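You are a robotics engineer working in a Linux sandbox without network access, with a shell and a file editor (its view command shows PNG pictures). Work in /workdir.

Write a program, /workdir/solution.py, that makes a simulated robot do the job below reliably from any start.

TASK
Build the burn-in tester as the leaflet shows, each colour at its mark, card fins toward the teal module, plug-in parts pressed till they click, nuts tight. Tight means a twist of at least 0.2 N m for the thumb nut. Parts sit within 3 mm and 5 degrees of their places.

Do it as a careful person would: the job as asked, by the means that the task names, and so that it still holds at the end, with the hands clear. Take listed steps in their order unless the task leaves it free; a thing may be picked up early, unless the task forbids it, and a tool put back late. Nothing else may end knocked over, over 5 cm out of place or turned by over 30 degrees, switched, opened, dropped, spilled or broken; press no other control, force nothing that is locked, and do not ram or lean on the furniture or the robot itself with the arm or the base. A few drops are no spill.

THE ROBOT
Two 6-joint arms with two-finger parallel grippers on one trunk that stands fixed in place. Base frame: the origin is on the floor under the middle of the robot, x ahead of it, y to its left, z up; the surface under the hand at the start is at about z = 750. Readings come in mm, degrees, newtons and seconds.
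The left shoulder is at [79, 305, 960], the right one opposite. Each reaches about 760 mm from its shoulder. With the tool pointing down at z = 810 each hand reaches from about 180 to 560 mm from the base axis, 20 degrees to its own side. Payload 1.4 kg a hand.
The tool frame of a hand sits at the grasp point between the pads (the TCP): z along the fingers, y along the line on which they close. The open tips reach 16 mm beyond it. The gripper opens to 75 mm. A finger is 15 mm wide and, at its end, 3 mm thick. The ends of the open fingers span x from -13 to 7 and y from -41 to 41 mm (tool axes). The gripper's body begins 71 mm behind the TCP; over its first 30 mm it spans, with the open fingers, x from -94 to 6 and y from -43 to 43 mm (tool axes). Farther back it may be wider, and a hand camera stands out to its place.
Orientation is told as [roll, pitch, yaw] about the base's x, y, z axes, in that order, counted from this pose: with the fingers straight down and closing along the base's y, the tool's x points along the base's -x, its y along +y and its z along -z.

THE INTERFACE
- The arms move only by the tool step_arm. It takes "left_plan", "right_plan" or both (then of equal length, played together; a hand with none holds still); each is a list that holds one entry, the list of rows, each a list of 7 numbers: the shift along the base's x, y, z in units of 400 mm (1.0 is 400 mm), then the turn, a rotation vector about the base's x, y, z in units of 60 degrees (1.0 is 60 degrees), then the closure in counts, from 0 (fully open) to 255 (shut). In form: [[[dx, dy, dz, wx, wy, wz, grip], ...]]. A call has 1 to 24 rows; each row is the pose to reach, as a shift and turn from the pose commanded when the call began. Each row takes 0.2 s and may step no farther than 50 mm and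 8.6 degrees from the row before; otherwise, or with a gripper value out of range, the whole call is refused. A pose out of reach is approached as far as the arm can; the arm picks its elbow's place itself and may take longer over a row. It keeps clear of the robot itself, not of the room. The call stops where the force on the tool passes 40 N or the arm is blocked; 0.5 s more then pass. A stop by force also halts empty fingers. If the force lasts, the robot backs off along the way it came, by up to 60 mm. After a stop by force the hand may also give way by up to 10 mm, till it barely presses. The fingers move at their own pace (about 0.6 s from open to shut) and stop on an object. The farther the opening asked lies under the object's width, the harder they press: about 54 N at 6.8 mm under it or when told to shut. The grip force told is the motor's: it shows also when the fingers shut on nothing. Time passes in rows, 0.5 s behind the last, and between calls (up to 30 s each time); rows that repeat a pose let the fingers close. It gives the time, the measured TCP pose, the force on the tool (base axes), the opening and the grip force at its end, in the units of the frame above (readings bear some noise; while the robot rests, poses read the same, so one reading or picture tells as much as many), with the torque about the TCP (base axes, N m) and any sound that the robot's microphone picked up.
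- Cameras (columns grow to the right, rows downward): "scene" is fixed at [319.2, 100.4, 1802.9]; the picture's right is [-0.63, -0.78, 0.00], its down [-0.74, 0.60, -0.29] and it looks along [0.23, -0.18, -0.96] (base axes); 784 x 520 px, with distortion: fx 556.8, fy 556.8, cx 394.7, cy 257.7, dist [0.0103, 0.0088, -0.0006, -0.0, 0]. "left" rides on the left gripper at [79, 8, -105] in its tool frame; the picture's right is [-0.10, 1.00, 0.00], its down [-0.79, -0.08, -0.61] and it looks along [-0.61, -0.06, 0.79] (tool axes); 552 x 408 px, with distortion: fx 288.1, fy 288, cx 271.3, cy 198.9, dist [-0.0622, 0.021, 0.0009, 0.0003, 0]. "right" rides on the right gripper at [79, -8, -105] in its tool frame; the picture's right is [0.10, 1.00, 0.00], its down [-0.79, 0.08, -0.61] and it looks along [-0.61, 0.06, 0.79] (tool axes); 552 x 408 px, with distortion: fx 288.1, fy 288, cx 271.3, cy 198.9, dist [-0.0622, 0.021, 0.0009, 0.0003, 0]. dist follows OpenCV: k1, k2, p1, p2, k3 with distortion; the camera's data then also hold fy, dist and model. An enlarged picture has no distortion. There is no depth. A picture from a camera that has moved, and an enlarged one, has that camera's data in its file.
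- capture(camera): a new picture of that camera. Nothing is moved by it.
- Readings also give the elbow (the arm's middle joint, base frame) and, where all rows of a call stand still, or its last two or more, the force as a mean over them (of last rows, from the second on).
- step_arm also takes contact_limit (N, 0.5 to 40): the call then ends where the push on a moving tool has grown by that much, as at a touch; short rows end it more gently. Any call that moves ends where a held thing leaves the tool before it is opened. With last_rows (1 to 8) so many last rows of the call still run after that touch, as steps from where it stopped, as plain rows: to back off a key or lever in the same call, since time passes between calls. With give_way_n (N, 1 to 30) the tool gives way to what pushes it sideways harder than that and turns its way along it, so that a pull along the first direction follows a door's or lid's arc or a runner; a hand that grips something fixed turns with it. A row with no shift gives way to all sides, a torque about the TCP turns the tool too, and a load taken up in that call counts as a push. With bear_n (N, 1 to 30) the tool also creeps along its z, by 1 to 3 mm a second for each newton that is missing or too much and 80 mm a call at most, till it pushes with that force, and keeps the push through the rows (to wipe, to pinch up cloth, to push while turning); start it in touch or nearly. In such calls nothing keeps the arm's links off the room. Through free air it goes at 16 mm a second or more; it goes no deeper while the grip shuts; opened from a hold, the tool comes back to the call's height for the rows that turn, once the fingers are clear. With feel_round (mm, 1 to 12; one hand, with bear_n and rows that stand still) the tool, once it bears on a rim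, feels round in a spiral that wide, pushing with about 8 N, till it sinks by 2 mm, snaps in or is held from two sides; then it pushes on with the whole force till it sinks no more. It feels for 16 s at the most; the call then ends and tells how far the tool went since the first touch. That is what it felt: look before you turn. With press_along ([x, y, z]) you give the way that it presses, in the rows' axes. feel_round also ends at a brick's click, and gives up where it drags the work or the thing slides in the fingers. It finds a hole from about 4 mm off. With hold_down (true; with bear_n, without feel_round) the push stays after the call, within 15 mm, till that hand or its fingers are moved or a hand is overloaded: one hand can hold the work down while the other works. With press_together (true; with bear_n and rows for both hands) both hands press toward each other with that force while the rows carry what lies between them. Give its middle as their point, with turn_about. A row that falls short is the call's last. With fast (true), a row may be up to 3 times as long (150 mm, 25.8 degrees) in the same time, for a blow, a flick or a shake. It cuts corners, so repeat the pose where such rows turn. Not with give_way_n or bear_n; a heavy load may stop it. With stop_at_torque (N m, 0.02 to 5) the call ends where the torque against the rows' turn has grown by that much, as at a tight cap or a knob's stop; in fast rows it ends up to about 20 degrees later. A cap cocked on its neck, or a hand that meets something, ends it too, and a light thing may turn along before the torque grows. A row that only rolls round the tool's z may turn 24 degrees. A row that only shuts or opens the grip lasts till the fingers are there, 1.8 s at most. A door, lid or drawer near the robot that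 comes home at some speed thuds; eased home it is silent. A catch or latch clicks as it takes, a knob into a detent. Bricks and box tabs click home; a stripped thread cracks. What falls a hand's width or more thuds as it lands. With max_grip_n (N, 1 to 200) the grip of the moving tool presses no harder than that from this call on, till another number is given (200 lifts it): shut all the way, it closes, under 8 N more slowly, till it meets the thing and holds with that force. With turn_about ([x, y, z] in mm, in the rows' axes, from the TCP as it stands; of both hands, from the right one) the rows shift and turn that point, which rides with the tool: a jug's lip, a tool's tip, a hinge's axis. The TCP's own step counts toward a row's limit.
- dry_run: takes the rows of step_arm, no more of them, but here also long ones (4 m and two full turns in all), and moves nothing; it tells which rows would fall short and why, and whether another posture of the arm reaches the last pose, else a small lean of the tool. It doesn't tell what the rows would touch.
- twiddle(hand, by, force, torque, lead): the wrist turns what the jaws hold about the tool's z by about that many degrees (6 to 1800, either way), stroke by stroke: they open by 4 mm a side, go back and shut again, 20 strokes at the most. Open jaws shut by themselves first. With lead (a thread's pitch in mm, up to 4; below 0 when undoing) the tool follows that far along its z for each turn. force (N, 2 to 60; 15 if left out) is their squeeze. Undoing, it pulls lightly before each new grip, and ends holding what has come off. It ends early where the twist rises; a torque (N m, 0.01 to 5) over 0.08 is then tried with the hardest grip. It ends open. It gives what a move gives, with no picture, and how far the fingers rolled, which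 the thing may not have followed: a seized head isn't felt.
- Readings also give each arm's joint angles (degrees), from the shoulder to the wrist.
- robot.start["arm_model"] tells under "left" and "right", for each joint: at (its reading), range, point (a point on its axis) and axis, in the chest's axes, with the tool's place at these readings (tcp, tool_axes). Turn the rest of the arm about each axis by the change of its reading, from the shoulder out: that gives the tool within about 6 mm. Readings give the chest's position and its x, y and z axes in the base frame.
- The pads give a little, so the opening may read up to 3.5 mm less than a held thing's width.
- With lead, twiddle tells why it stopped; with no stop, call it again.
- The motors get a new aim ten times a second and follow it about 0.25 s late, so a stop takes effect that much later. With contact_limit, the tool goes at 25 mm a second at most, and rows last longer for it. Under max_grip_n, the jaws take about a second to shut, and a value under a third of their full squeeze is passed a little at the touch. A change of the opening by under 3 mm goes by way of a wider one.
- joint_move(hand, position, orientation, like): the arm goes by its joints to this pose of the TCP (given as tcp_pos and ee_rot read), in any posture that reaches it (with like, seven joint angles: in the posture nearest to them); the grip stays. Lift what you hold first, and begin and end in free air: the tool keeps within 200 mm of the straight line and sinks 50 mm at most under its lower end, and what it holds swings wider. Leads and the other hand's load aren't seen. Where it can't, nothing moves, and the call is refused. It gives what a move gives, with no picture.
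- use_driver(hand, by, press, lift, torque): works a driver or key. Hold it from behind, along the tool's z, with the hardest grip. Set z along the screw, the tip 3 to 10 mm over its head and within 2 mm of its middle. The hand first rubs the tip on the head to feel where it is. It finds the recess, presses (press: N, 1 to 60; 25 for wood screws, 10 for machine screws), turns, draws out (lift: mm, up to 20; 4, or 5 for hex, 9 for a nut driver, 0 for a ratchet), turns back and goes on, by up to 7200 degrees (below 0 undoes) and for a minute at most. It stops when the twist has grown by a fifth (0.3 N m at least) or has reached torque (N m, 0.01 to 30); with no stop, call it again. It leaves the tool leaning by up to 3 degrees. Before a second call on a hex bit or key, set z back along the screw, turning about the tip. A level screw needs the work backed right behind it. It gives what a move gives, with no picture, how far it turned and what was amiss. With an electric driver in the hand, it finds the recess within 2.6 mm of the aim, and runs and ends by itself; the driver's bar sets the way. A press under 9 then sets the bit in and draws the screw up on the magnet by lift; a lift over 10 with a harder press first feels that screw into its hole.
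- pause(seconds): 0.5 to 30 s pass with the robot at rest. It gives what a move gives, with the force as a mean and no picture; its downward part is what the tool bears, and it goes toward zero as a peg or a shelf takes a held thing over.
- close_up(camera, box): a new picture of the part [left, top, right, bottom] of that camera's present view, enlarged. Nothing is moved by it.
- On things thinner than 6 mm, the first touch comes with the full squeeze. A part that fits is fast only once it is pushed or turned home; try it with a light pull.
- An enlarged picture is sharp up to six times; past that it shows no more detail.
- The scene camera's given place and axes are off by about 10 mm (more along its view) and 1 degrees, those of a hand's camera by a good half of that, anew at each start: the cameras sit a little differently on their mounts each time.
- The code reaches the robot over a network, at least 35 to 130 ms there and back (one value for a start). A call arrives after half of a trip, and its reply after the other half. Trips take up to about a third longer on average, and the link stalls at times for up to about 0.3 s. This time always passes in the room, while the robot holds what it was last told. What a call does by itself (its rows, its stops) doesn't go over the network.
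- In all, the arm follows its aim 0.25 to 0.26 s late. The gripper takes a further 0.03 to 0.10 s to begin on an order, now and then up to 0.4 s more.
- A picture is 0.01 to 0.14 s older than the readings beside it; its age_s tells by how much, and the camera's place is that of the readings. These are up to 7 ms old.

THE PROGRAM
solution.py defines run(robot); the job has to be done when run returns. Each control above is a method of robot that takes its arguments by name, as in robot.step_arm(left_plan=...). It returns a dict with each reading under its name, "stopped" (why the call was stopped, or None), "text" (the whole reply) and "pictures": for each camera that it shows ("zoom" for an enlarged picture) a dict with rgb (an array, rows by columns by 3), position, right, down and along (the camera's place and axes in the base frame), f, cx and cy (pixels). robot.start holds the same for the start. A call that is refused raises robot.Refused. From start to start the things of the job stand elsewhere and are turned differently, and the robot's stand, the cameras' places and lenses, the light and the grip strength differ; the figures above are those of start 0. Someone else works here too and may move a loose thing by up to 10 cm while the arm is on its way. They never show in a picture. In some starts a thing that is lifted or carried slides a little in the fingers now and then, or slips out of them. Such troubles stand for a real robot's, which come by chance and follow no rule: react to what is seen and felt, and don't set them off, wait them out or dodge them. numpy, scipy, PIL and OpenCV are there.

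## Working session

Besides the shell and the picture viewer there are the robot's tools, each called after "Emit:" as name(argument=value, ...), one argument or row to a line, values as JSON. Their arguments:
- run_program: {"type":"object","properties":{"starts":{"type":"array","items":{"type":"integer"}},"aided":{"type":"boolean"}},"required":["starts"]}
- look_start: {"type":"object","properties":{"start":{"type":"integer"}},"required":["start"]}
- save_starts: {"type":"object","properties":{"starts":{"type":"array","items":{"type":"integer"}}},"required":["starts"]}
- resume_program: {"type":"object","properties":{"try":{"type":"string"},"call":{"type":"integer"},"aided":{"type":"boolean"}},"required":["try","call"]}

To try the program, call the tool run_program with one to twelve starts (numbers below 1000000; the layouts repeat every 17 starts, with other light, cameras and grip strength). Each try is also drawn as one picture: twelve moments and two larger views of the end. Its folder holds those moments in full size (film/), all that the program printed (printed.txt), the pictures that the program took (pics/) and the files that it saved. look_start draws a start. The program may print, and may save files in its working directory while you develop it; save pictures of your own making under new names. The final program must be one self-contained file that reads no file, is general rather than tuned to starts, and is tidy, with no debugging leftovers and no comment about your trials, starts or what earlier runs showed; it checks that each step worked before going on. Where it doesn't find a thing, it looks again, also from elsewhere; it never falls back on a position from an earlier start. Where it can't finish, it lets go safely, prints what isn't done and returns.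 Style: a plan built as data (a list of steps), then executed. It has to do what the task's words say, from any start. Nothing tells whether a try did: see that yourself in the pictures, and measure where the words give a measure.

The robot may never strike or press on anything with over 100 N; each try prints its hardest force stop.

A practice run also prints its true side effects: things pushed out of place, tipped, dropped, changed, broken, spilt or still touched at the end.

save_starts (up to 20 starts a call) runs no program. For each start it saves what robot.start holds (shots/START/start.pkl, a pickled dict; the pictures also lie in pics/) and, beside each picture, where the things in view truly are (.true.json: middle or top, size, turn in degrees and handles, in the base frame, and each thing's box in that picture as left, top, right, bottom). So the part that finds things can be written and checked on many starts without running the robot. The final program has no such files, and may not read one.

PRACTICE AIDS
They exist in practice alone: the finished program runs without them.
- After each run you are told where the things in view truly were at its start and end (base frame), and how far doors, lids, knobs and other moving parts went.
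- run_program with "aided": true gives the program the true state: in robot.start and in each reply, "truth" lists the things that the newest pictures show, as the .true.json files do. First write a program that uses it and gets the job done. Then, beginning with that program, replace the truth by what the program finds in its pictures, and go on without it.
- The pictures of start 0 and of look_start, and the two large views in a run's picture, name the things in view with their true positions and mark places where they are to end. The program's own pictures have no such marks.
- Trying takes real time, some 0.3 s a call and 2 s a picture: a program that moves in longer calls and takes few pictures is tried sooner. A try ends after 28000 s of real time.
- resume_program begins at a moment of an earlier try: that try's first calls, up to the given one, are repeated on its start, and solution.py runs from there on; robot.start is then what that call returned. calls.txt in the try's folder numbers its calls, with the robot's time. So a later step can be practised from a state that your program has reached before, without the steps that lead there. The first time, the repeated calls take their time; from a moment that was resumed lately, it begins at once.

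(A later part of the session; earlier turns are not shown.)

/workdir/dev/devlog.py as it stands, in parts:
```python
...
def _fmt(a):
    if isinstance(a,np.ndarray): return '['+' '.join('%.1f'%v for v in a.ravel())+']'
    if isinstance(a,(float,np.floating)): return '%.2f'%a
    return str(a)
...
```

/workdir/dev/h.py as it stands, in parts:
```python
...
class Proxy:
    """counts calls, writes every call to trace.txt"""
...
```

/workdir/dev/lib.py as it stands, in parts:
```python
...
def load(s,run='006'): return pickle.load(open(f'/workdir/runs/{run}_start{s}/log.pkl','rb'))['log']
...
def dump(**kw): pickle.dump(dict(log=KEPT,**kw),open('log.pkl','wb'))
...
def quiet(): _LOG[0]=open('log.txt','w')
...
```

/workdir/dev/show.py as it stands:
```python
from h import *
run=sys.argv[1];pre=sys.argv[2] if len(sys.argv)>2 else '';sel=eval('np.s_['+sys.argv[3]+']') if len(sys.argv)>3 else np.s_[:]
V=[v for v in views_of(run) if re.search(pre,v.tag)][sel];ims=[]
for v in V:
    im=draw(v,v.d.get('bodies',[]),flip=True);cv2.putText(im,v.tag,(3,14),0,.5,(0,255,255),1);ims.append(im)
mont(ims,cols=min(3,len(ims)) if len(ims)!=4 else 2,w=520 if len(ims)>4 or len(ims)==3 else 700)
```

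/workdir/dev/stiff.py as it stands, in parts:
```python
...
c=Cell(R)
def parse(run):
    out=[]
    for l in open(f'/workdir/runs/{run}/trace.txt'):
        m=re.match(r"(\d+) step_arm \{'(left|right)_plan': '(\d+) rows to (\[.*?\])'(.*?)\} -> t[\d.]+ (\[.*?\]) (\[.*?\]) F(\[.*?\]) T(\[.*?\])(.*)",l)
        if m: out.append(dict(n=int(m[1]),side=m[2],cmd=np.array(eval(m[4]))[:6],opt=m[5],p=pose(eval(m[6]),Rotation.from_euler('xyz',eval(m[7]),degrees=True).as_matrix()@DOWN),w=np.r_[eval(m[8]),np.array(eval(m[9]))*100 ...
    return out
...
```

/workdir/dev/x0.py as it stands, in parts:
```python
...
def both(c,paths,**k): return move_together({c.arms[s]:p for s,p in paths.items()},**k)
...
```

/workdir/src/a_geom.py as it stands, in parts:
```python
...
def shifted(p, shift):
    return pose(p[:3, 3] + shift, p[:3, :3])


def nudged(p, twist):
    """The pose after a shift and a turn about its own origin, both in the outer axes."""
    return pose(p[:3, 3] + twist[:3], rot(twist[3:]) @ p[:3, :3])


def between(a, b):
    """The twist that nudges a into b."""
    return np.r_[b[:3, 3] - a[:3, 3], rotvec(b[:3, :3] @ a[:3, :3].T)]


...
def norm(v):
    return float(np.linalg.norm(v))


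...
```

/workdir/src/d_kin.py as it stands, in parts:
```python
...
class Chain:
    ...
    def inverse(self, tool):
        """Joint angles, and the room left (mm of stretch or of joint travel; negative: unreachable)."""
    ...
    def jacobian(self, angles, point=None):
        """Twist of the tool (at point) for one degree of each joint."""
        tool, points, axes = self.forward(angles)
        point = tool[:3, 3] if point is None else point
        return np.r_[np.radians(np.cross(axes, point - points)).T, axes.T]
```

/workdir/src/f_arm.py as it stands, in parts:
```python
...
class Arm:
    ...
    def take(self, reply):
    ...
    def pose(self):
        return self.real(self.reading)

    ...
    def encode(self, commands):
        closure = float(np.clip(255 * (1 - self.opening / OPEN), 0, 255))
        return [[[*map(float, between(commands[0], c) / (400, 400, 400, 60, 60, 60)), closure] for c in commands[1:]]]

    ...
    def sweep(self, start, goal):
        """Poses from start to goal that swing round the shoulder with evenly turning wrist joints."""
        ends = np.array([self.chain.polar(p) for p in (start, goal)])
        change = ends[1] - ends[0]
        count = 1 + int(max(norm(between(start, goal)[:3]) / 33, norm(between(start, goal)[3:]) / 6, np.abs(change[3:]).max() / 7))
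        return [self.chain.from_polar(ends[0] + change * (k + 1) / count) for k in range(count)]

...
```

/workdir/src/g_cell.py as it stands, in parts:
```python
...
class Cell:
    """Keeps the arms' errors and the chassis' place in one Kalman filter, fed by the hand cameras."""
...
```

```bash
cd /workdir; tail -n +21 runs/011_start0/log.txt | grep -E '==|inspect|gripped|in hand|settled| in | down|press|unloaded|SEATED|RESULT' | cut -c1-130 | sed -n '1,110p'
```

```text
 186 ==  0 grey module right 30 24
 199 inspect grey module right 0.56 74 [-5.4 -4.0 -1.4 -0.3 -0.3 -0.4]
 213  gripped [1.8 -0.0 1.9 0.0 -0.2 -0.0] 29.10
 229  in hand 0.93 43 [0.6 -0.2 -1.9 0.0 0.5 -0.2]
 236  in hand 0.88 45 [0.0 -0.0 -0.4 -0.1 -0.2 -0.1]
 257  settled [-1.3 -0.7 6.2 -0.1 0.0 0.3]
 260  down [-0.2 -0.4 5.3 0.2 -0.0 0.1] [-0.4 0.3 2.6] 0
 266  press [-1.9 -0.3 1.8 -0.2 0.5 0.5] [-4.4 -7.5 11.7] 0
 269  press [-3.3 0.2 -3.7 -0.5 1.1 0.6] [-4.0 -6.9 17.0] 1
 271  unloaded [-1.2 1.1 -0.1 -0.4 0.5 0.4] [-5.4 -7.8 3.1]
 281  SEATED grey module 0.99 [-0.0 -0.1 0.6 0.1 0.9 0.3]
 281  RESULT True [('power module', [374.0, 66.0, 776.0], -91.0, 0)]
 281 ==  1 teal module right 30 24
 289 inspect teal module right 0.75 101 [-4.2 -1.0 -1.4 -0.1 -0.3 0.5]
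 300  gripped [1.3 0.8 -0.0 0.0 -0.3 -0.2] 29.10
 314  in hand 0.86 50 [0.6 0.0 -1.3 -0.1 0.6 0.1]
 320  in hand 1.00 59 [0.5 -0.1 -1.1 0.1 -0.3 -0.1]
 325  settled [0.2 0.1 9.1 0.2 -0.1 -0.2]
 330  down [0.1 -0.0 4.3 -0.1 -0.3 0.0] [-1.6 0.0 5.7] 0
 334  press [-0.6 -0.3 0.7 -0.1 -0.3 0.3] [0.2 -0.2 9.6] 0
 337  press [-1.2 -0.6 -1.9 -0.2 0.1 0.2] [-1.8 -0.8 18.0] 1
 340  unloaded [0.5 0.2 0.6 -0.2 -0.4 0.2] [4.6 2.0 2.7]
 348  SEATED teal module 0.99 [-0.6 -0.0 1.0 -0.3 1.2 0.2]
 348  RESULT True [('network module', [371.0, -146.0, 776.0], -91.0, 0)]
 349 ==  2 relay right 28 24
 354 inspect relay right 0.74 111 [-6.5 -4.7 -0.3 0.1 0.5 -0.3]
 364  gripped [2.6 -1.4 1.3 0.0 -0.5 -0.1] 27.00
 375  in hand 0.99 69 [-0.7 -0.0 -1.0 -0.0 -0.3 -0.1]
 379  in hand 0.93 70 [0.0 0.0 -0.2 -0.0 -0.3 -0.1]
 411  settled [-1.0 -1.5 6.2 -0.3 0.2 0.0]
 414  down [-1.8 -1.1 1.6 -0.3 0.2 0.1] [4.5 4.8 4.3] 0
 416  press [-2.3 -1.8 -4.1 -0.6 0.6 0.1] [2.4 4.1 11.5] 1
 419  press [-4.2 -0.9 -6.3 -1.3 1.4 0.2] [1.9 1.8 17.1] 1
 422  unloaded [-2.3 -2.0 -2.4 -1.1 0.9 -0.1] [-9.8 -10.2 1.2]
 429  SEATED relay 0.98 [0.4 -0.2 -0.2 0.1 0.7 0.6]
 429  RESULT True [('plug-in relay', [478.0, 64.0, 780.0], -90.0, 1)]
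 429 ==  3 relay right 28 12
 436 inspect relay right 0.83 120 [-4.6 -3.5 0.4 1.2 2.0 0.2]
 443  gripped [2.2 0.2 1.4 -0.1 -0.7 0.2] 27.00
 453  in hand 1.00 70 [-0.1 -0.1 -0.8 0.2 0.1 -0.0]
 459  in hand 0.68 59 [-0.8 0.4 2.0 0.1 -0.4 0.0]
 464  settled [0.3 0.1 8.5 0.1 0.1 0.0]
 467  down [1.8 1.2 3.6 0.1 -0.4 0.1] [0.2 0.3 1.8] 0
 470  press [1.3 -0.0 -1.5 0.1 -0.4 -0.1] [2.0 1.5 10.7] 0
 472  press [0.7 0.1 -5.0 -0.1 0.1 -0.0] [-1.6 -1.1 14.7] 1
 474  unloaded [1.7 1.7 -2.3 0.1 -0.3 0.1] [-3.4 -1.8 4.3]
 479  SEATED relay 0.98 [0.8 -0.0 -0.2 -0.0 -1.0 0.3]
 479  RESULT True [('plug-in relay', [474.0, -148.0, 780.0], -91.0, 0)]
 480 ==  4 fan left 60 30
 489 inspect fan left 0.97 108 [-6.2 3.6 0.0 0.6 0.1 -0.2]
 499  gripped [3.2 0.4 2.5 -0.0 -0.7 -0.1] 59.30
 513  in hand 1.00 119 [-1.4 1.2 0.7 -0.9 0.1 0.5]
 517  in hand 1.00 121 [-0.0 0.0 0.0 -0.2 0.1 -0.0]
 540  settled [-0.5 0.0 18.6 -0.1 0.1 -0.0]
 544  in [0.0 0.2 11.2 0.2 -0.4 -0.1] [3.2 -4.7 4.4]
 549  down [1.2 1.1 10.5 -0.1 -0.7 -0.0] [0.1 -0.1 4.8] 0
 552  press [-0.5 0.9 7.5 0.4 0.1 -0.3] [-4.3 4.1 13.8] 0
 556  press [-2.0 -1.5 5.2 1.0 1.0 -0.7] [-1.7 1.5 20.6] 0
 561  press [2.9 -0.8 11.2 1.8 0.7 -1.0] [-6.1 5.7 0.5] 0
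 564  press [2.4 -1.2 8.5 2.0 1.4 -1.2] [-7.7 8.3 8.9] 0
 568  unloaded [15.6 -13.8 31.4 0.5 -0.7 -1.7] [-1.3 0.8 3.2]
 576  SEATED fan 0.45 [0.2 -0.9 4.5 0.2 0.8 1.3]
 576  RESULT False [('fan cartridge', [475.0, -77.0, 800.0], -91.0, 59)]
 576 ==  5 fan left 15 40
 583 inspect fan left 0.94 62 [5.6 -4.9 0.6 0.1 -0.1 3.1]
 601  gripped [1.9 -2.8 0.4 0.2 -0.4 0.4] 14.10
 609  in hand 0.88 70 [0.4 0.5 -0.7 -0.2 -0.2 0.3]
 625  in hand 0.86 6 [0.0 0.5 -0.0 -0.0 0.0 0.3]
 651  settled [0.0 1.6 15.4 0.4 -0.0 -0.1]
 656  in [-0.2 1.3 9.3 0.1 0.2 0.2] [0.1 2.0 7.1]
 660  down [0.0 1.1 7.9 -0.0 0.1 0.2] [0.2 2.4 8.9] 0
 663  press [-0.3 2.1 2.5 0.5 0.7 0.4] [2.6 0.2 15.8] 1
 667  press [-0.4 1.6 -1.5 0.9 1.5 0.6] [-4.6 4.3 23.8] 1
 671  unloaded [-0.5 -0.1 3.8 0.3 1.4 0.3] [-10.4 7.1 6.1]
 680  SEATED fan 0.43 [3.6 -0.3 7.5 5.1 -2.2 -5.5]
 680  RESULT True [('fan cartridge', [490.0, -6.0, 793.0], -91.0, 1)]
 680 ==  6 orange card left 11.70 30
 689 inspect orange card left 0.93 113 [-1.0 4.0 1.9 3.2 0.3 -0.2]
 694  gripped [1.9 0.7 0.4 -0.3 -0.3 -0.0] 11.20
 706  in hand 0.93 83 [0.8 1.9 1.3 -1.2 0.4 1.1]
 715  in hand 0.87 77 [-0.3 -0.2 0.2 0.1 0.0 -0.0]
 743  settled [5.0 -4.6 39.2 -0.8 -1.4 -0.0]
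 749  in [4.9 -5.1 38.5 -1.0 -1.4 -0.1] [-4.4 2.3 13.2]
 758  in [4.8 -12.6 1.6 -1.4 -0.9 -0.8] [-0.4 0.5 0.4]
 764  down [5.0 -12.2 1.1 -2.1 -1.1 -0.0] [-0.4 -0.7 -1.7] 0
 768  press [2.3 -11.6 -2.4 -2.0 -0.5 -0.3] [-4.0 5.2 5.4] 0
 772  press [0.1 -11.1 -5.5 -1.2 0.5 -0.5] [-3.7 4.8 16.5] 0
 776  press [-3.8 -7.7 -11.4 0.7 1.8 -1.8] [-6.7 8.8 25.0] 0
 781  press [-0.3 -10.4 -0.5 1.0 1.4 -2.5] [-4.6 5.9 0.7] 0
 785  unloaded [-4.2 -10.7 0.3 3.6 3.7 -5.2] [-6.8 10.7 4.5]
 797  SEATED orange card 0.41 [-0.4 -0.5 -9.2 10.2 -4.2 0.3]
 797  RESULT False [('orange computer card', [434.0, -101.0, 791.0], -116.0, 34)]
 797 ==  7 white card left 11.70 18
 805 inspect white card left 0.90 97 [-1.5 1.8 -0.4 3.1 -0.2 0.1]
 814  gripped [-1.7 1.0 -3.4 0.3 0.4 -0.1] 11.20
 823  in hand 0.87 71 [-0.6 1.3 0.4 -0.9 -0.5 0.6]
 832  in hand 0.90 60 [0.2 -0.1 -0.4 0.1 -0.0 -0.1]
 857  settled [1.1 0.7 32.9 0.4 -0.1 -0.2]
 860  in [2.1 0.3 31.9 -0.0 -0.6 -0.2] [3.3 -2.9 10.8]
 864  in [2.1 -0.6 30.0 -0.6 -1.1 -0.4] [0.6 -0.2 15.3]
 869  down [2.8 0.4 27.5 -0.4 -0.9 -0.5] [-9.1 10.0 20.4] 0
 872  press [-0.1 0.9 21.4 0.8 0.3 -1.1] [-7.8 8.8 27.7] 0
 875  press [1.6 3.0 32.2 1.3 0.4 -1.6] [3.9 -4.7 3.2] 0
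 877  press [2.3 3.6 29.6 1.3 0.4 -1.5] [2.2 -1.5 11.3] 0
 880  press [0.5 2.4 26.7 1.8 1.0 -1.8] [-0.3 -0.2 16.9] 0
 882  unloaded [0.2 2.9 49.0 2.5 1.6 -2.8] [2.3 -2.9 0.2]
 892  SEATED white card 0.66 [-1.1 1.9 17.4 4.7 -17.7 -12.6]
 892  RESULT False [('white computer card', [423.0, -67.0, 810.0], -101.0, 25)]
 892 ==  8 green card left 11.70 12
 902 inspect green card left 0.80 91 [-3.6 2.7 1.0 1.3 2.5 -1.3]
```

View /workdir/runs/011_start0/film.png

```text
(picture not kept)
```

```bash
cd /workdir/dev; python3 show.py 011_start0 'fan|white' ; grep -nE 'near| at |low|chassis' ../runs/011_start0/log.txt | sed -n '15,75p' | cut -c1-100 | cut -d: -f2 | sed 's/ \[[^[]*\]$//;' | head -0; awk '/==  4/,/==  6/' ../runs/011_start0/log.txt | grep -vE 'press|SEATED|RESULT' | cut -c1-110
```

```text
 480 ==  4 fan left 60 30
 489 inspect fan left 0.97 108 [-6.2 3.6 0.0 0.6 0.1 -0.2]
 490  near [-1.0 0.0 -0.3 -0.5 0.4 0.4]
 493  at [1.8 -0.6 1.4 -0.4 -0.3 0.2]
 499  gripped [3.2 0.4 2.5 -0.0 -0.7 -0.1] 59.30
 513  in hand 1.00 119 [-1.4 1.2 0.7 -0.9 0.1 0.5]
 513 left chassis 0.86 276 [6.8 -5.1 5.9 -0.4 -0.3 0.1] [1.5 1.4 1.1 0.2 0.2 0.2]
 516  low [1.4 26.4 96.0 1.6 1.4 1.4]
 517  in hand 1.00 121 [-0.0 0.0 0.0 -0.2 0.1 -0.0]
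 518 left chassis 0.46 66 [-1.8 -0.5 -0.8 -0.0 0.1 -0.1] [0.7 0.7 0.7 0.2 0.2 0.1]
 540  settled [-0.5 0.0 18.6 -0.1 0.1 -0.0]
 544  in [0.0 0.2 11.2 0.2 -0.4 -0.1] [3.2 -4.7 4.4]
 549  down [1.2 1.1 10.5 -0.1 -0.7 -0.0] [0.1 -0.1 4.8] 0
 568  unloaded [15.6 -13.8 31.4 0.5 -0.7 -1.7] [-1.3 0.8 3.2]
 570  opened [-20.7 19.6 -34.4 4.8 5.0 -0.3]
 576 left chassis 0.62 183 [-1.4 -0.9 0.5 0.0 0.3 -0.2] [1.1 1.1 1.0 0.2 0.2 0.2]
 576 CHECKPOINT 4 152
 576 ==  5 fan left 15 40
 583 inspect fan left 0.94 62 [5.6 -4.9 0.6 0.1 -0.1 3.1]
 593  near [-1.9 -0.4 -4.6 0.5 -0.3 0.6]
 595  at [2.0 -1.9 2.4 0.2 -0.5 0.4]
 601  gripped [1.9 -2.8 0.4 0.2 -0.4 0.4] 14.10
 609  in hand 0.88 70 [0.4 0.5 -0.7 -0.2 -0.2 0.3]
 610 left chassis 0.39 101 [2.3 2.2 -4.6 0.3 -0.3 0.0] [1.7 1.8 1.8 0.2 0.3 0.2]
 624  low [-5.5 4.6 19.8 1.5 1.4 0.7]
 625  in hand 0.86 6 [0.0 0.5 -0.0 -0.0 0.0 0.3]
 626 left chassis 0.69 286 [-3.7 -2.3 -0.9 -0.6 0.5 -0.3] [1.5 1.6 1.0 0.3 0.3 0.2]
 651  settled [0.0 1.6 15.4 0.4 -0.0 -0.1]
 656  in [-0.2 1.3 9.3 0.1 0.2 0.2] [0.1 2.0 7.1]
 660  down [0.0 1.1 7.9 -0.0 0.1 0.2] [0.2 2.4 8.9] 0
 671  unloaded [-0.5 -0.1 3.8 0.3 1.4 0.3] [-10.4 7.1 6.1]
 675  opened [1.5 0.9 1.8 0.0 -0.2 0.1]
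 680 left chassis 0.62 267 [0.8 1.4 0.3 -0.2 0.1 0.1] [0.9 1.0 0.9 0.2 0.2 0.2]
 680 CHECKPOINT 5 177
 680 ==  6 orange card left 11.70 30
```

View /workdir/pics/m.png

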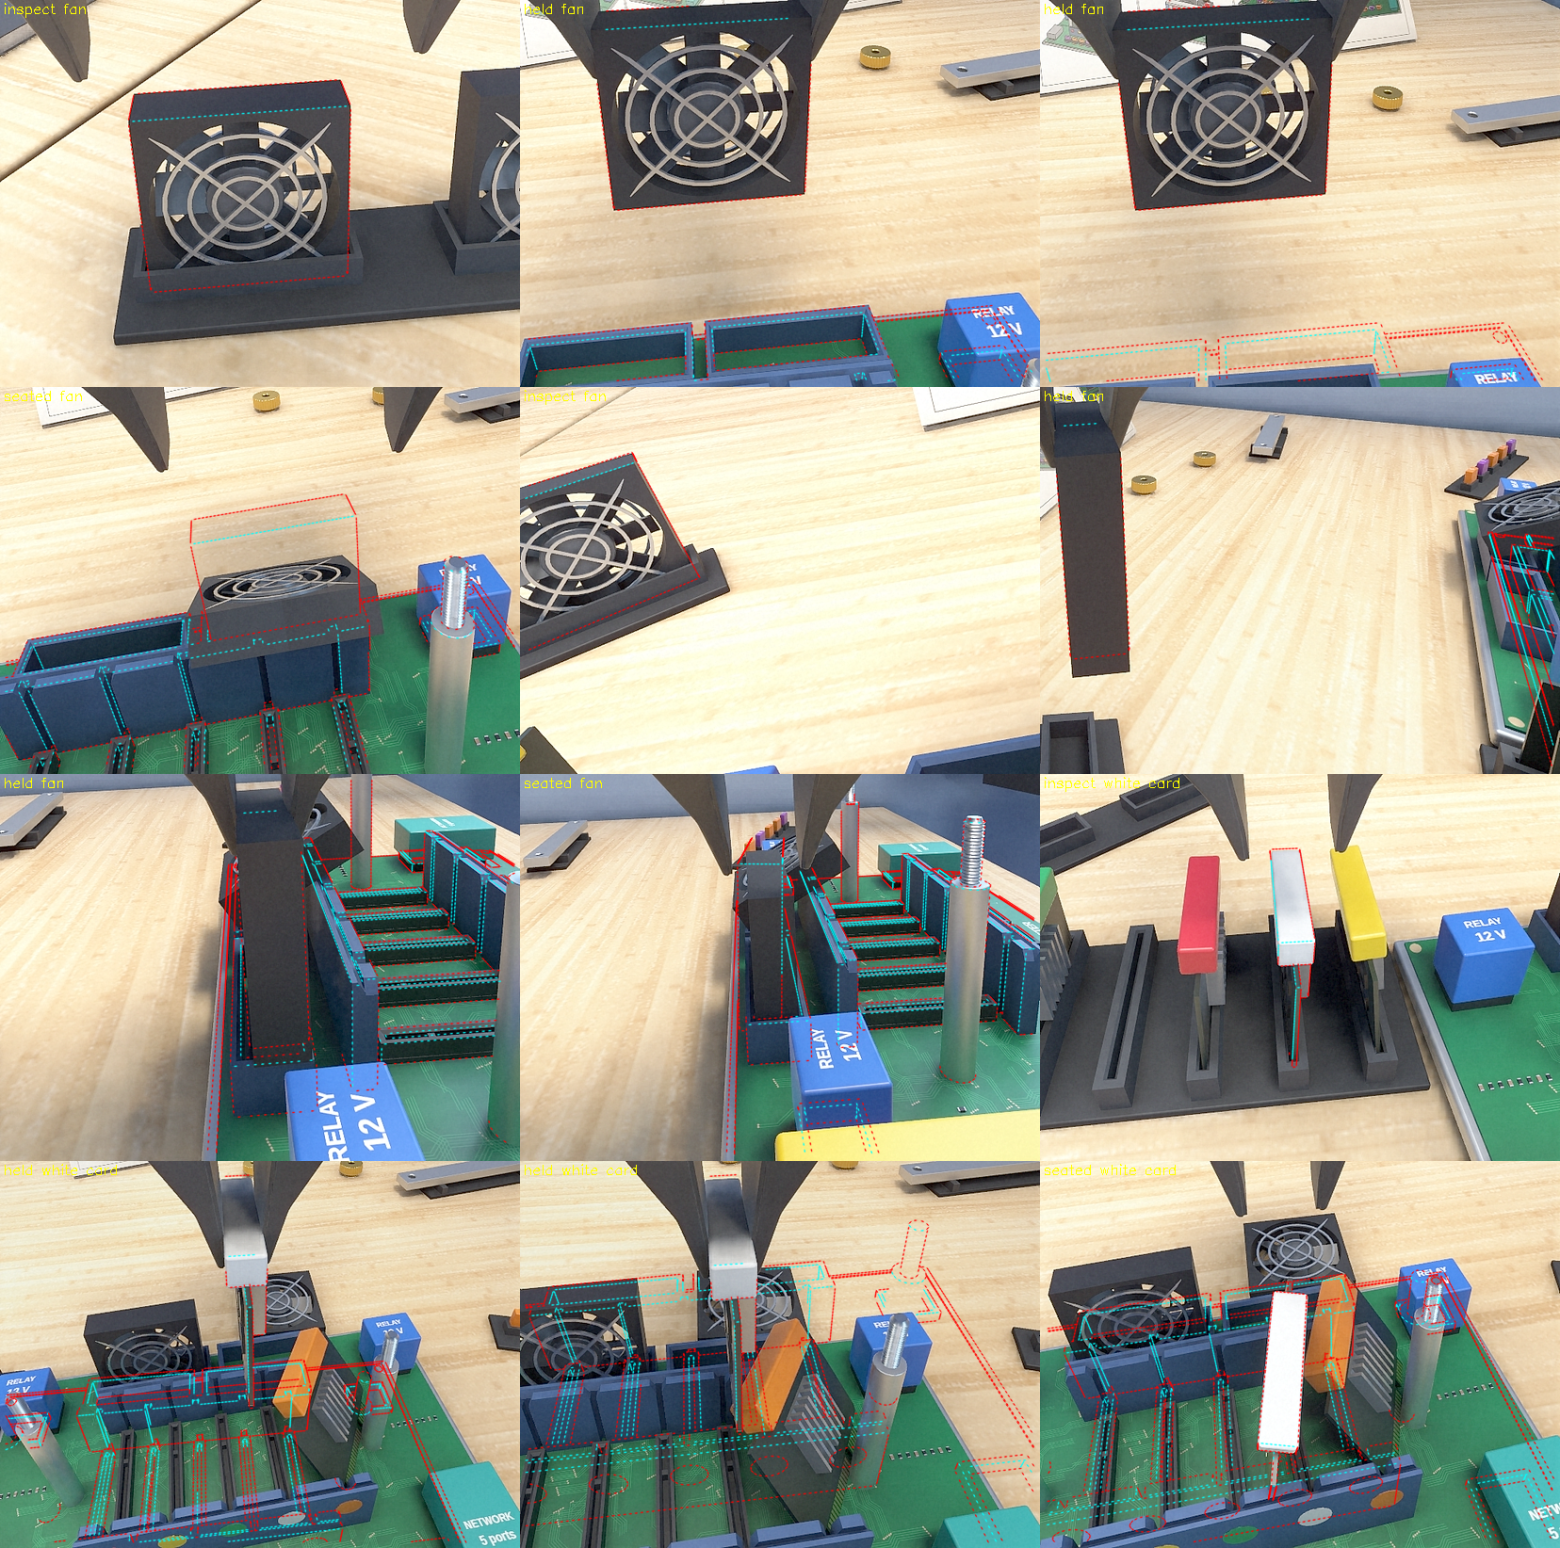

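```bash
cd /workdir; awk '$1>=135 && $1<=151' runs/011_start0/trace.txt | sed -E "s/step_arm \{'(left|right)_plan': //; s/T\[[^]]*\]//" | cut -c1-420; grep -c . runs/011_start0/trace.txt; grep -oE "g[0-9.]+/[0-9.]+ .+" runs/011_start0/trace.txt | cut -d' ' -f2- | sed -E 's/[0-9.]+/N/g' | sort | uniq -c | sort -rn | cut -c1-300
```

```text
135 '4 rows to [2.6, -0.0, 36.3, -0.1, -1.0, -0.0, 255.0]'} -> t227.5 [592.1, 280.0, 843.2] [-5.0, -31.7, 37.8] F[1.1, -0.9, -2.5]  g59.3/54.3 
136 '17 rows to [-109.3, -367.3, 86.5, 0.2, 1.2, -34.5, 255.0]'} -> t231.1 [495.3, -64.6, 928.0] [-4.6, -30.5, 4.8] F[-0.6, 0.3, -0.7]  g59.3/53.8 left hand out of reach, approached as far as the arm can: row 15 (row 15: the arm can't take that pose from this posture; short by 23.0 mm and 2.0 degrees)
137 close_up {'camera': 'left', 'box': [87, 0, 378, 215]} -> 
138 '7 rows to [-4.8, -25.7, -61.0, -2.4, -2.0, -1.5, 255.0]'} -> t232.5 [493.2, -65.1, 929.5] [-4.3, -30.2, 4.6] F[2.0, -0.6, -0.2]  g59.3/53.5 left hand out of reach, approached as far as the arm can: row 1 (row 1: the arm can't take that pose from this posture; short by 13.0 mm and 1.0 degrees)
139 close_up {'camera': 'left', 'box': [87, 0, 379, 215]} -> 
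140 '24 rows to [-7.3, -20.3, -77.7, -0.8, -0.4, -1.5, 255.0]'} -> t239.3 [487.7, -86.5, 859.0] [-6.0, -31.7, 4.2] F[-2.0, 2.4, -0.9]  g59.3/54.1 
141 '5 rows to [-0.5, -0.7, -9.7, 0.0, 0.0, -0.1, 255.0]'} -> t240.9 [487.7, -88.3, 853.3] [-6.4, -31.9, 4.3] F[1.1, 0.1, -0.5]  g59.3/54.2 
142 '6 rows to [0.2, 0.9, -1.4, -0.1, 0.4, -0.3, 255.0]'} -> t242.8 [487.1, -88.4, 851.2] [-6.5, -31.4, 4.1] F[0.2, -0.7, -0.7]  g59.3/54.0 
143 '4 rows to [0.1, 0.4, -12.2, 0.3, -0.3, 0.1, 255.0]'} -> t244.2 [486.9, -88.4, 843.8] [-6.3, -32.0, 4.0] F[3.2, -4.7, 4.4]  g59.3/53.9 
144 '4 rows to [-0.2, 1.0, -11.1, -0.2, 0.7, 0.3, 255.0]'} -> t245.6 [487.8, -87.2, 843.1] [-6.6, -32.2, 4.2] F[0.1, -0.1, 4.8]  g59.3/53.9 
145 '3 rows to [-20.3, 15.7, -46.4, 4.8, 6.2, -0.7, 255.0]'} -> t246.8 [487.0, -88.0, 840.1] [-6.0, -31.5, 3.6] F[-4.3, 4.1, 13.8]  g59.3/53.7 
146 '3 rows to [-17.6, 13.6, -40.2, 4.2, 5.3, -0.6, 255.0]'} -> t248.0 [486.7, -91.3, 837.8] [-5.2, -30.6, 2.8] F[-1.7, 1.5, 20.6]  g59.3/53.9 
147 '3 rows to [-17.1, 13.2, -39.8, 4.1, 5.2, -0.5, 255.0]'} -> t249.6 [491.5, -91.6, 843.7] [-4.3, -31.0, 2.0] F[-6.1, 5.7, 0.5]  g59.1/53.7 stopped in row 3 (left hand): the arm was blocked; the commanded pose is now the measured one
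148 '3 rows to [-16.7, 12.5, -40.2, 4.0, 5.3, -0.5, 255.0]'} -> t250.8 [491.9, -92.4, 841.0] [-4.0, -30.3, 1.7] F[-7.7, 8.3, 8.9]  g59.1/54.1 
149 '3 rows to [21.3, -16.4, 48.5, -2.0, -3.9, -0.6, 255.0]'} -> t252.0 [503.8, -104.2, 864.7] [-5.8, -32.4, 2.1] F[-1.3, 0.8, 3.2]  g59.1/53.3 
150 '1 rows to [0.0, 0.0, 0.0, 0.0, 0.0, 0.0, 27.2]'} -> t253.0 [488.3, -90.2, 828.9] [-0.3, -27.4, -1.0] F[-1.4, 1.1, -0.8]  g67.1/0.0 
151 '5 rows to [-26.8, -2.2, 50.3, -0.0, 0.2, -0.2, 27.2]'} -> t254.6 [465.9, -97.1, 887.7] [-1.5, -28.2, -1.2] F[0.3, 0.6, -0.7]  g67.1/0.0 
338
      6 heard: snap
      5 stopped in row N (left hand): the arm was blocked; the commanded pose is now the measured one
      4 left hand out of reach, approached as far as the arm can: row N (row N: the arm can't take that pose from this posture; short by N mm and N degrees)
      3 left hand out of reach, approached as far as the arm can: row N (row N: joint N at its end (N is at the shoulder); short by N mm and N degrees)
      2 right hand out of reach, approached as far as the arm can: row N (row N: the arm can't take that pose from this posture; short by N mm and N degrees)
      1 stopped in row N (left hand): the force on the tool passed its limit at N N (the readings are from after the stop); the commanded pose is now the measured one
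      1 stopped in row N (left hand): the arm was blocked (hand on something outside); the commanded pose is now the measured one
```

```bash
cd /workdir
cd dev; cat > /tmp/a.py <<'EOF'
import sys;sys.path.insert(0,'/workdir/dev')
from stiff import *
D=parse('011_start0');A=[];B=[]
for a,b in zip(D,D[1:]):
    if b['n']-a['n']>1 or 'stopped' in b['rest'] or 'stopped' in a['rest'] or a['side']!=b['side'] or b['cmd'][2]>-15 or norm(between(a['p'],b['p'])[:3])>8 or 'reach' in b['rest']: continue
    ch=c.arms[b['side']].chain;J=ch.jacobian(ch.inverse(b['p'])[0]);Jr=J.copy();Jr[3:]=np.radians(J[3:])
    dq=np.linalg.solve(J,b['cmd']-between(a['p'],b['p']));A.append(dq);B.append(-Jr.T@(b['w']-a['w'])*180/np.pi/1000);print(b['n'],dq,B[-1],(b['w']-a['w'])[:3])
A=np.array(A);B=np.array(B)
for j in range(6): k=(A[:,j]@B[:,j])/(A[:,j]@A[:,j]);print(j,'K Nm/deg %.3f'%k,'corr %.2f'%np.corrcoef(A[:,j],B[:,j])[0,1],'rms dq %.2f'%A[:,j].std())
EOF
python3 /tmp/a.py | tail -22
cat > /workdir/solution.py <<'EOF'
import sys;sys.path.insert(0,'/workdir/dev')
from x0 import *
def run(robot):
    quiet();c=Cell(Proxy(robot));A=c.arms;D=[]
    G={s:pose((430,k*150,900),aim(-k*10,20)) for s,k in(('left',1),('right',-1))}
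    both(c,{s:A[s].sweep(A[s].pose,G[s]) for s in A});cmd={s:A[s].reading for s in A};P0=dict(cmd)
    def go(tag,zs):
        kw={}
        for s,a in A.items():
            L=[cmd[s]]+[shifted(P0[s],Z*z) for z in zs];kw[s+'_plan']=a.encode(L);cmd[s]=L[-1]
        rec(tag,c.robot.step_arm(**kw))
    def rec(tag,r):
        for s,a in A.items(): a.take(r);D.append((tag,s,between(cmd[s],a.reading),a.chain.inverse(a.reading)[0]-a.chain.inverse(cmd[s])[0],a.force))
    for name,zs in(('fast',[20,20,0]),('mid',[20,20,15,10,5,0]),('slow',[20,20,*np.arange(18,-1,-2.)]),('crawl',[20,20,12,*np.arange(8,-.1,-.5)])):
        for k in range(4):
            go(name,zs);rec(name+'+1',c.robot.pause(seconds=.5))
            if k==0: rec(name+'+3',c.robot.pause(seconds=3))
    go('reset',[20,20,10,5,0])
    for k in range(14): go('step',[-1.0-k])
    pickle.dump(D,open('fr.pkl','wb'))
EOF
```

```text
221 [ 0.12  1.54  2.77 -3.42 -0.03  0.6 ] [-0.    1.19 -2.12 -3.13 -0.01  0.51] [-9.7 10.2  5.1]
222 [-0.22  0.46  5.16 -1.3  -0.06  0.15] [ 0.03  3.91  2.59  0.73 -0.04 -0.06] [ 1.3 -1.2  7.3]
225 [-0.19  1.05  3.69 -0.54  0.05  0.05] [-0.5   2.66  1.03 -0.37  0.08  0.07] [-2.5  1.3  5.6]
246 [ 0.12  1.33  1.02 -1.37  0.01  0.04] [ 0.18  2.66  2.14  0.82 -0.06 -0.08] [ 2.5 -1.9  5. ]
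248 [-0.04  1.43  1.65 -2.38 -0.12 -0.01] [ 0.35  2.18  1.45  0.34 -0.15 -0.04] [ 1.1 -0.2  4.3]
249 [-0.08  1.41  3.89 -0.77  0.1  -0.02] [-0.27  4.26  2.48  0.31  0.04 -0.08] [-0.3 -0.6  8.6]
250 [-0.31  0.3   3.91 -1.3  -0.17 -0.05] [-0.08  1.74 -0.5  -1.57 -0.02  0.29] [-5.7  5.5  4.8]
273 [-0.11  0.73  1.67 -1.82 -0.46 -0.27] [ 0.43  3.51  3.41  1.65 -0.14 -0.22] [ 5.3 -3.7  6.2]
275 [ 0.17  1.92  1.01 -1.9  -0.01  0.33] [ 0.36  3.8   2.57  0.56 -0.21  0.  ] [ 1.7 -0.5  7.8]
276 [-0.02  1.49  3.39 -0.64  0.24 -0.04] [-0.22  3.19  1.48 -0.2   0.01 -0.  ] [-1.7  0.8  7. ]
277 [-0.29  1.06  2.85 -0.83 -0.19  0.05] [-0.67  2.7   0.76 -0.71  0.19  0.08] [-3.7  1.5  6.4]
301 [-0.11  2.1   0.86 -1.96 -0.03  0.1 ] [-0.51  2.65  0.81 -0.62  0.16 -0.  ] [-3.4  1.2  6.6]
302 [0.   1.98 2.25 0.29 0.51 0.08] [ 0.08  2.23  0.15 -1.03 -0.01  0.15] [-3.9  3.4  6. ]
303 [-0.34  0.92  2.45 -0.33 -0.24  0.09] [-0.21  2.15  0.51 -0.59  0.    0.09] [-3.   1.9  5.3]
326 [-0.22  1.61  1.04  1.59 -0.05  0.02] [ 0.46  2.67  1.13 -0.22 -0.14  0.04] [-0.2 -2.   7.3]
327 [-0.01  1.71  1.4   0.37 -0.1  -0.04] [ 0.16  2.89  1.9   0.29 -0.09  0.01] [0.8 0.4 7. ]
0 K Nm/deg 0.274 corr 0.13 rms dq 0.13
1 K Nm/deg 1.765 corr -0.02 rms dq 0.61
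2 K Nm/deg 0.448 corr 0.17 rms dq 1.47
3 K Nm/deg 0.069 corr 0.10 rms dq 1.54
4 K Nm/deg 0.188 corr 0.68 rms dq 0.78
5 K Nm/deg 0.274 corr 0.45 rms dq 0.26
```

Emit:
run_program(
  starts=[0],
)

```text
start 0: the program ran to its end; ended at 90 s after 52 calls; force stops 0; side effects: none; picture: runs/012_start0/film.png
truly, at the start (base frame, mm): retaining bar middle [696.0, -336.0, 766.0], turned -83.0 degrees; fan cartridge middle [590.0, 283.0, 784.0], turned -56.0 degrees; fan cartridge middle [643.0, 203.0, 784.0], turned -56.0 degrees; plug-in relay middle [554.0, -280.0, 767.0], turned -127.0 degrees; plug-in relay middle [562.0, -387.0, 767.0], turned -125.0 degrees; power module middle [614.0, -304.0, 763.0], turned -98.0 degrees; network module middle [619.0, -240.0, 763.0], turned -76.0 degrees; red computer card middle [474.0, 170.0, 786.0], turned -90.0 degrees; yellow computer card middle [473.0, 106.0, 786.0], turned -90.0 degrees; green computer card middle [474.0, 234.0, 786.0], turned -90.0 degrees; white computer card middle [473.0, 138.0, 786.0], turned -90.0 degrees; orange computer card middle [474.0, 202.0, 786.0], turned -90.0 degrees; purple blade fuse middle [479.0, -288.0, 764.0], turned -109.0 degrees; orange blade fuse middle [491.0, -254.0, 764.0], turned -109.0 degrees; orange blade fuse middle [467.0, -322.0, 764.0], turned -109.0 degrees; purple blade fuse middle [444.0, -391.0, 764.0], turned -109.0 degrees
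truly, at the end (base frame, mm): retaining bar middle [696.0, -336.0, 766.0], turned -83.0 degrees; fan cartridge middle [590.0, 283.0, 784.0], turned -56.0 degrees; fan cartridge middle [643.0, 203.0, 784.0], turned -56.0 degrees; plug-in relay middle [554.0, -280.0, 767.0], turned -127.0 degrees; plug-in relay middle [562.0, -387.0, 767.0], turned -125.0 degrees; power module middle [614.0, -304.0, 763.0], turned -98.0 degrees; network module middle [619.0, -240.0, 763.0], turned -76.0 degrees; red computer card middle [474.0, 170.0, 786.0], turned -90.0 degrees; yellow computer card middle [473.0, 106.0, 786.0], turned -90.0 degrees; green computer card middle [474.0, 234.0, 786.0], turned -90.0 degrees; white computer card middle [473.0, 138.0, 786.0], turned -90.0 degrees; orange computer card middle [474.0, 202.0, 786.0], turned -90.0 degrees; purple blade fuse middle [479.0, -288.0, 764.0], turned -109.0 degrees; orange blade fuse middle [491.0, -254.0, 764.0], turned -109.0 degrees; orange blade fuse middle [467.0, -322.0, 764.0], turned -109.0 degrees; purple blade fuse middle [444.0, -391.0, 764.0], turned -109.0 degrees
```

```bash
cd /workdir/dev; cat > /tmp/a.py <<'EOF'
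import sys;sys.path.insert(0,'/workdir/dev')
from h import *
D=pickle.load(open(f'/workdir/runs/012_start0/fr.pkl','rb'))
L=[d for d in D if d[1]=='left'];R=[d for d in D if d[1]=='right']
for l,r in zip(L,R): print('%-8s'%l[0],'%-24s'%lib._fmt(l[2][:3]),'%-32s'%lib._fmt(l[3]*10).replace('.0 ',' ')[:0],'%-20s'%np.rint(l[3]*100).astype(int),'| %-20s'%lib._fmt(r[2][:3]),np.rint(r[3]*100).astype(int))
EOF
python3 /tmp/a.py | sed -E 's/ +/ /g'
```

```text
fast [1.7 -1.3 4.3] [ 5 -33 -44 15 -6 0] | [2.7 1.0 3.9] [ 0 -12 -64 16 6 5]
fast+1 [1.6 -1.3 4.5] [ 6 -36 -44 18 -5 1] | [2.8 0.7 4.0] [ -4 -14 -65 18 5 1]
fast+3 [1.5 -1.3 4.3] [ 7 -37 -38 13 -5 2] | [2.7 0.6 3.9] [ -6 -8 -73 29 2 0]
fast [1.9 -1.7 4.8] [ 10 -29 -62 29 -4 5] | [3.4 1.6 5.1] [ 4 8 -122 64 5 9]
fast+1 [2.1 -1.2 4.8] [ 2 -29 -61 28 -7 -3] | [2.9 1.6 4.5] [ 5 10 -112 63 4 11]
fast [2.5 -2.4 5.8] [ 16 -17 -102 57 -2 10] | [4.2 0.1 4.6] [ -24 4 -103 36 -5 1]
fast+1 [2.6 -1.9 5.6] [ 9 -18 -97 52 -1 13] | [3.6 1.2 4.5] [ -7 10 -111 49 -5 8]
fast [2.6 -2.2 5.3] [ 13 -14 -95 46 -3 7] | [2.2 0.7 2.5] [ -4 8 -65 26 -1 3]
fast+1 [2.3 -2.0 5.2] [ 11 -12 -96 56 -6 6] | [2.2 0.7 2.6] [ -4 7 -66 28 -1 3]
mid [-0.3 -1.6 3.1] [ 21 -28 -30 38 1 19] | [3.0 1.6 3.7] [ 5 16 -102 46 4 11]
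mid+1 [-0.3 -1.6 3.1] [ 21 -28 -30 38 1 19] | [3.1 1.3 3.9] [ 0 14 -105 50 2 6]
mid+3 [-0.4 -1.6 3.0] [ 22 -30 -26 35 2 19] | [3.0 1.3 3.8] [ 1 13 -101 47 2 7]
mid [1.1 -2.1 4.7] [ 19 -32 -57 38 1 24] | [1.8 0.4 3.1] [ -7 3 -73 49 -5 1]
mid+1 [1.0 -2.1 4.7] [ 20 -34 -54 37 1 24] | [1.8 0.4 3.1] [ -6 3 -73 50 -1 11]
mid [0.5 -2.4 4.3] [ 26 -39 -38 26 0 21] | [2.3 1.2 4.3] [ 3 -4 -88 52 3 9]
mid+1 [0.6 -2.2 4.2] [ 24 -38 -37 24 2 28] | [2.3 0.9 4.4] [ 0 -7 -87 54 5 15]
mid [0.3 -1.4 3.8] [ 14 -49 -13 10 -1 19] | [2.5 1.4 4.5] [ 6 -8 -86 44 6 11]
mid+1 [0.2 -1.4 3.8] [ 15 -50 -10 9 -1 20] | [2.6 1.0 4.7] [ 0 -10 -88 48 8 15]
slow [1.0 -2.1 3.9] [ 19 -21 -55 35 -2 24] | [3.1 0.2 3.5] [-15 16 -99 52 -2 2]
slow+1 [1.0 -2.1 3.9] [ 19 -21 -55 35 -2 24] | [2.4 0.9 3.5] [ -2 8 -89 50 3 15]
slow+3 [0.9 -2.1 3.7] [ 20 -22 -49 30 -1 25] | [2.3 0.8 3.3] [ -3 6 -82 45 2 14]
slow [0.4 -1.8 3.3] [ 18 -32 -26 17 -2 23] | [2.9 0.3 4.6] [-12 -1 -99 60 1 4]
slow+1 [0.4 -1.8 3.3] [ 18 -32 -26 17 -2 23] | [2.8 0.5 4.6] [ -9 -2 -99 60 2 8]
slow [0.2 -2.9 3.2] [ 35 -35 -18 2 3 29] | [2.4 0.8 3.8] [ -3 6 -92 56 2 13]
slow+1 [0.4 -2.4 3.4] [ 27 -36 -21 7 3 31] | [2.4 0.7 3.9] [ -5 4 -93 58 2 12]
slow [0.4 -2.4 3.4] [ 27 -36 -21 7 3 31] | [3.6 1.7 4.1] [ 3 26 -126 59 3 9]
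slow+1 [0.4 -2.4 3.4] [ 27 -36 -21 7 3 31] | [3.5 1.0 4.1] [ -6 19 -116 57 3 10]
crawl [0.2 -1.9 3.1] [ 21 -34 -18 11 -1 26] | [2.2 0.5 2.9] [ -7 13 -82 49 -1 10]
crawl+1 [0.2 -1.9 3.1] [ 21 -34 -18 11 -1 26] | [2.1 0.4 2.9] [ -8 10 -78 48 -2 10]
crawl+3 [0.1 -1.9 3.0] [ 20 -27 -27 23 -3 26] | [2.1 0.4 2.7] [ -8 11 -75 43 -2 10]
crawl [0.5 -2.3 3.7] [ 25 -28 -41 28 0 29] | [2.9 0.6 3.7] [ -8 6 -88 42 3 8]
crawl+1 [0.6 -2.2 3.5] [ 23 -26 -39 24 0 28] | [2.8 0.6 3.7] [ -7 4 -86 41 3 9]
crawl [0.0 -2.5 2.9] [ 29 -24 -30 23 0 34] | [2.4 0.5 3.6] [ -4 14 -102 69 10 13]
crawl+1 [0.1 -2.2 3.0] [ 25 -25 -31 24 -2 30] | [2.4 0.5 3.5] [ -4 15 -100 66 10 13]
crawl [0.6 -2.1 3.7] [ 20 -20 -54 42 -3 26] | [2.8 1.1 4.7] [ 0 3 -108 65 5 15]
crawl+1 [0.5 -2.1 3.7] [ 21 -22 -51 42 -3 27] | [2.8 1.1 4.7] [ 0 3 -108 65 5 15]
reset [0.5 -1.9 4.5] [ 19 -36 -49 44 2 34] | [2.8 1.0 4.3] [ -2 4 -100 56 5 14]
step [0.5 -2.8 4.5] [ 31 -29 -58 46 -1 26] | [2.6 0.7 3.5] [ -6 10 -91 51 1 11]
step [0.3 -2.7 3.8] [ 31 -30 -41 30 3 36] | [2.6 0.7 3.6] [ -6 9 -93 53 1 11]
step [1.2 -2.2 3.4] [ 19 -15 -53 26 -2 24] | [2.2 1.0 3.9] [ 3 12 -105 75 9 11]
step [0.3 -2.6 3.1] [ 33 -17 -44 33 11 38] | [2.8 1.0 3.6] [ -3 15 -101 56 2 14]
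step [0.8 -2.9 3.8] [ 31 -19 -56 35 3 35] | [2.9 1.5 4.0] [ 4 10 -102 51 3 10]
step [0.9 -2.8 4.4] [ 29 -22 -66 48 2 34] | [3.0 1.3 5.1] [ 1 3 -118 74 2 7]
step [0.5 -2.5 4.3] [ 27 -32 -50 41 1 32] | [2.6 1.2 4.7] [ 2 -3 -100 63 2 8]
step [1.0 -3.2 3.6] [ 34 -13 -60 32 0 28] | [3.2 1.2 4.9] [ -1 7 -119 72 5 14]
step [1.2 -1.8 3.5] [ 14 -20 -48 27 0 29] | [2.5 1.5 4.4] [ 6 -1 -95 57 4 12]
step [0.4 -1.8 3.1] [ 22 -23 -36 30 7 27] | [2.5 0.6 4.1] [ -7 1 -94 62 1 10]
step [0.9 -1.8 3.6] [ 16 -27 -41 27 1 31] | [2.6 0.9 3.8] [ 1 9 -97 60 10 8]
step [0.4 -2.0 4.1] [ 21 -38 -37 34 -1 26] | [2.7 1.1 4.3] [ 3 9 -110 72 11 10]
step [-0.1 -2.2 3.3] [ 27 -41 -13 14 1 31] | [2.9 0.8 4.7] [ -6 5 -115 79 1 11]
step [0.2 -1.4 3.0] [ 13 -32 -21 22 -2 29] | [2.5 1.2 4.8] [ 2 0 -109 79 4 18]
```

```bash
cd /workdir/dev; cat > /tmp/a.py <<'EOF'
import sys;sys.path.insert(0,'/workdir/dev')
from stiff import *
A=[];B=[];N=[]
for run in('011_start0','009_start0'):
  D=parse(run);cmd=None
  for a,b in zip(D,D[1:]):
    if b['n']-a['n']>1 or b['opt'] or 'stopped' in b['rest'] or a['side']!=b['side'] or b['cmd'][2]>-2 or 'reach' in b['rest'] or norm(b['cmd'][:3])>70: cmd=None;continue
    if cmd is None: cmd=a['p'];w0=a['w']*0
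    cmd=nudged(cmd,b['cmd'])
    ch=c.arms[b['side']].chain;q=ch.inverse(b['p'])[0];J=ch.jacobian(q);Jr=J.copy();Jr[3:]=np.radians(J[3:])
    if b['w'][2]>7: A.append(ch.inverse(cmd)[0]-q);B.append(-Jr.T@(b['w']-w0)*180/np.pi/1000);N.append(b['n'])
A=np.array(A);B=np.array(B);print(len(A))
for k in range(0,len(A),3): print(N[k],A[k],B[k])
for j in range(6): k=(A[:,j]@B[:,j])/(A[:,j]@A[:,j]);print(j,'K Nm/deg %.3f'%k,'corr %.2f'%np.corrcoef(A[:,j],B[:,j])[0,1],'rms dq %.2f'%A[:,j].std(),np.polyfit(A[:,j],B[:,j],1))
EOF
python3 /tmp/a.py | tail -26
```

```text
48
58 [-0.16  3.17  1.59  0.2  -0.31  0.18] [ 0.72  3.99  0.18 -1.55 -0.23  0.21]
78 [ 0.1   4.25  2.18  3.12 -0.74 -0.26] [-0.    5.33  3.15  0.42  0.01 -0.07]
121 [ 0.04  2.88  0.61  1.52  0.05 -0.16] [-0.33  4.81  3.34  0.66  0.21 -0.07]
146 [-0.34  7.75  4.33  1.47 -2.    0.1 ] [-0.15 11.23  6.16  1.01 -0.2   0.01]
171 [ 0.12  1.36  1.12 -2.56 -0.31 -0.3 ] [ 1.1   4.06  2.13  0.09  0.06 -0.11]
190 [-0.11  0.89  1.39 -0.44 -0.6   0.28] [-0.19  4.37  2.85  0.7  -0.29  0.01]
196 [ 0.04  6.35  2.96  3.16 -1.31 -0.53] [-0.09  8.62  4.22  0.57  0.06 -0.01]
219 [-0.06  2.06  0.95 -1.6  -0.51  0.86] [ 0.11  5.66  4.06  1.28 -0.03 -0.06]
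222 [-0.15  9.39  3.54 -5.   -0.71  1.95] [ 0.14 12.56  4.78 -2.02 -0.18  0.49]
246 [ 0.12  1.42  0.87 -1.3   0.01  0.04] [-0.07  4.31  3.77  1.71  0.02 -0.24]
249 [-0.05  7.2   3.59 -3.99  0.04  0.09] [-0.32 11.28  5.95  0.05 -0.09 -0.05]
275 [-0.02  4.43  2.02 -4.23 -0.37  0.03] [-0.21  7.01  4.31  0.58 -0.05 -0.05]
279 [-0.07  2.33  1.13  0.49  0.12 -0.11] [-0.39  5.08  3.41  0.79 -0.01 -0.07]
302 [-0.13  6.86  3.24 -3.98  0.38 -0.23] [-0.32  9.82  4.9  -0.41  0.05 -0.02]
326 [-0.13  2.38  1.3   0.7   0.1   0.02] [-0.01  3.96  1.78 -0.28  0.01  0.  ]
56 [ 0.11  1.79  0.43 -2.04 -0.05  0.33] [ 0.    2.62  0.98 -0.14 -0.14 -0.01]
0 K Nm/deg 1.447 corr 0.45 rms dq 0.15 [1.49 0.02]
1 K Nm/deg 1.484 corr 0.95 rms dq 2.58 [1.14 1.96]
2 K Nm/deg 1.472 corr 0.60 rms dq 1.29 [0.81 1.89]
3 K Nm/deg 0.124 corr 0.36 rms dq 2.40 [0.16 0.24]
4 K Nm/deg 0.177 corr 0.80 rms dq 1.03 [0.18 0.01]
5 K Nm/deg 0.195 corr 0.59 rms dq 0.48 [ 0.2 -0. ]
```

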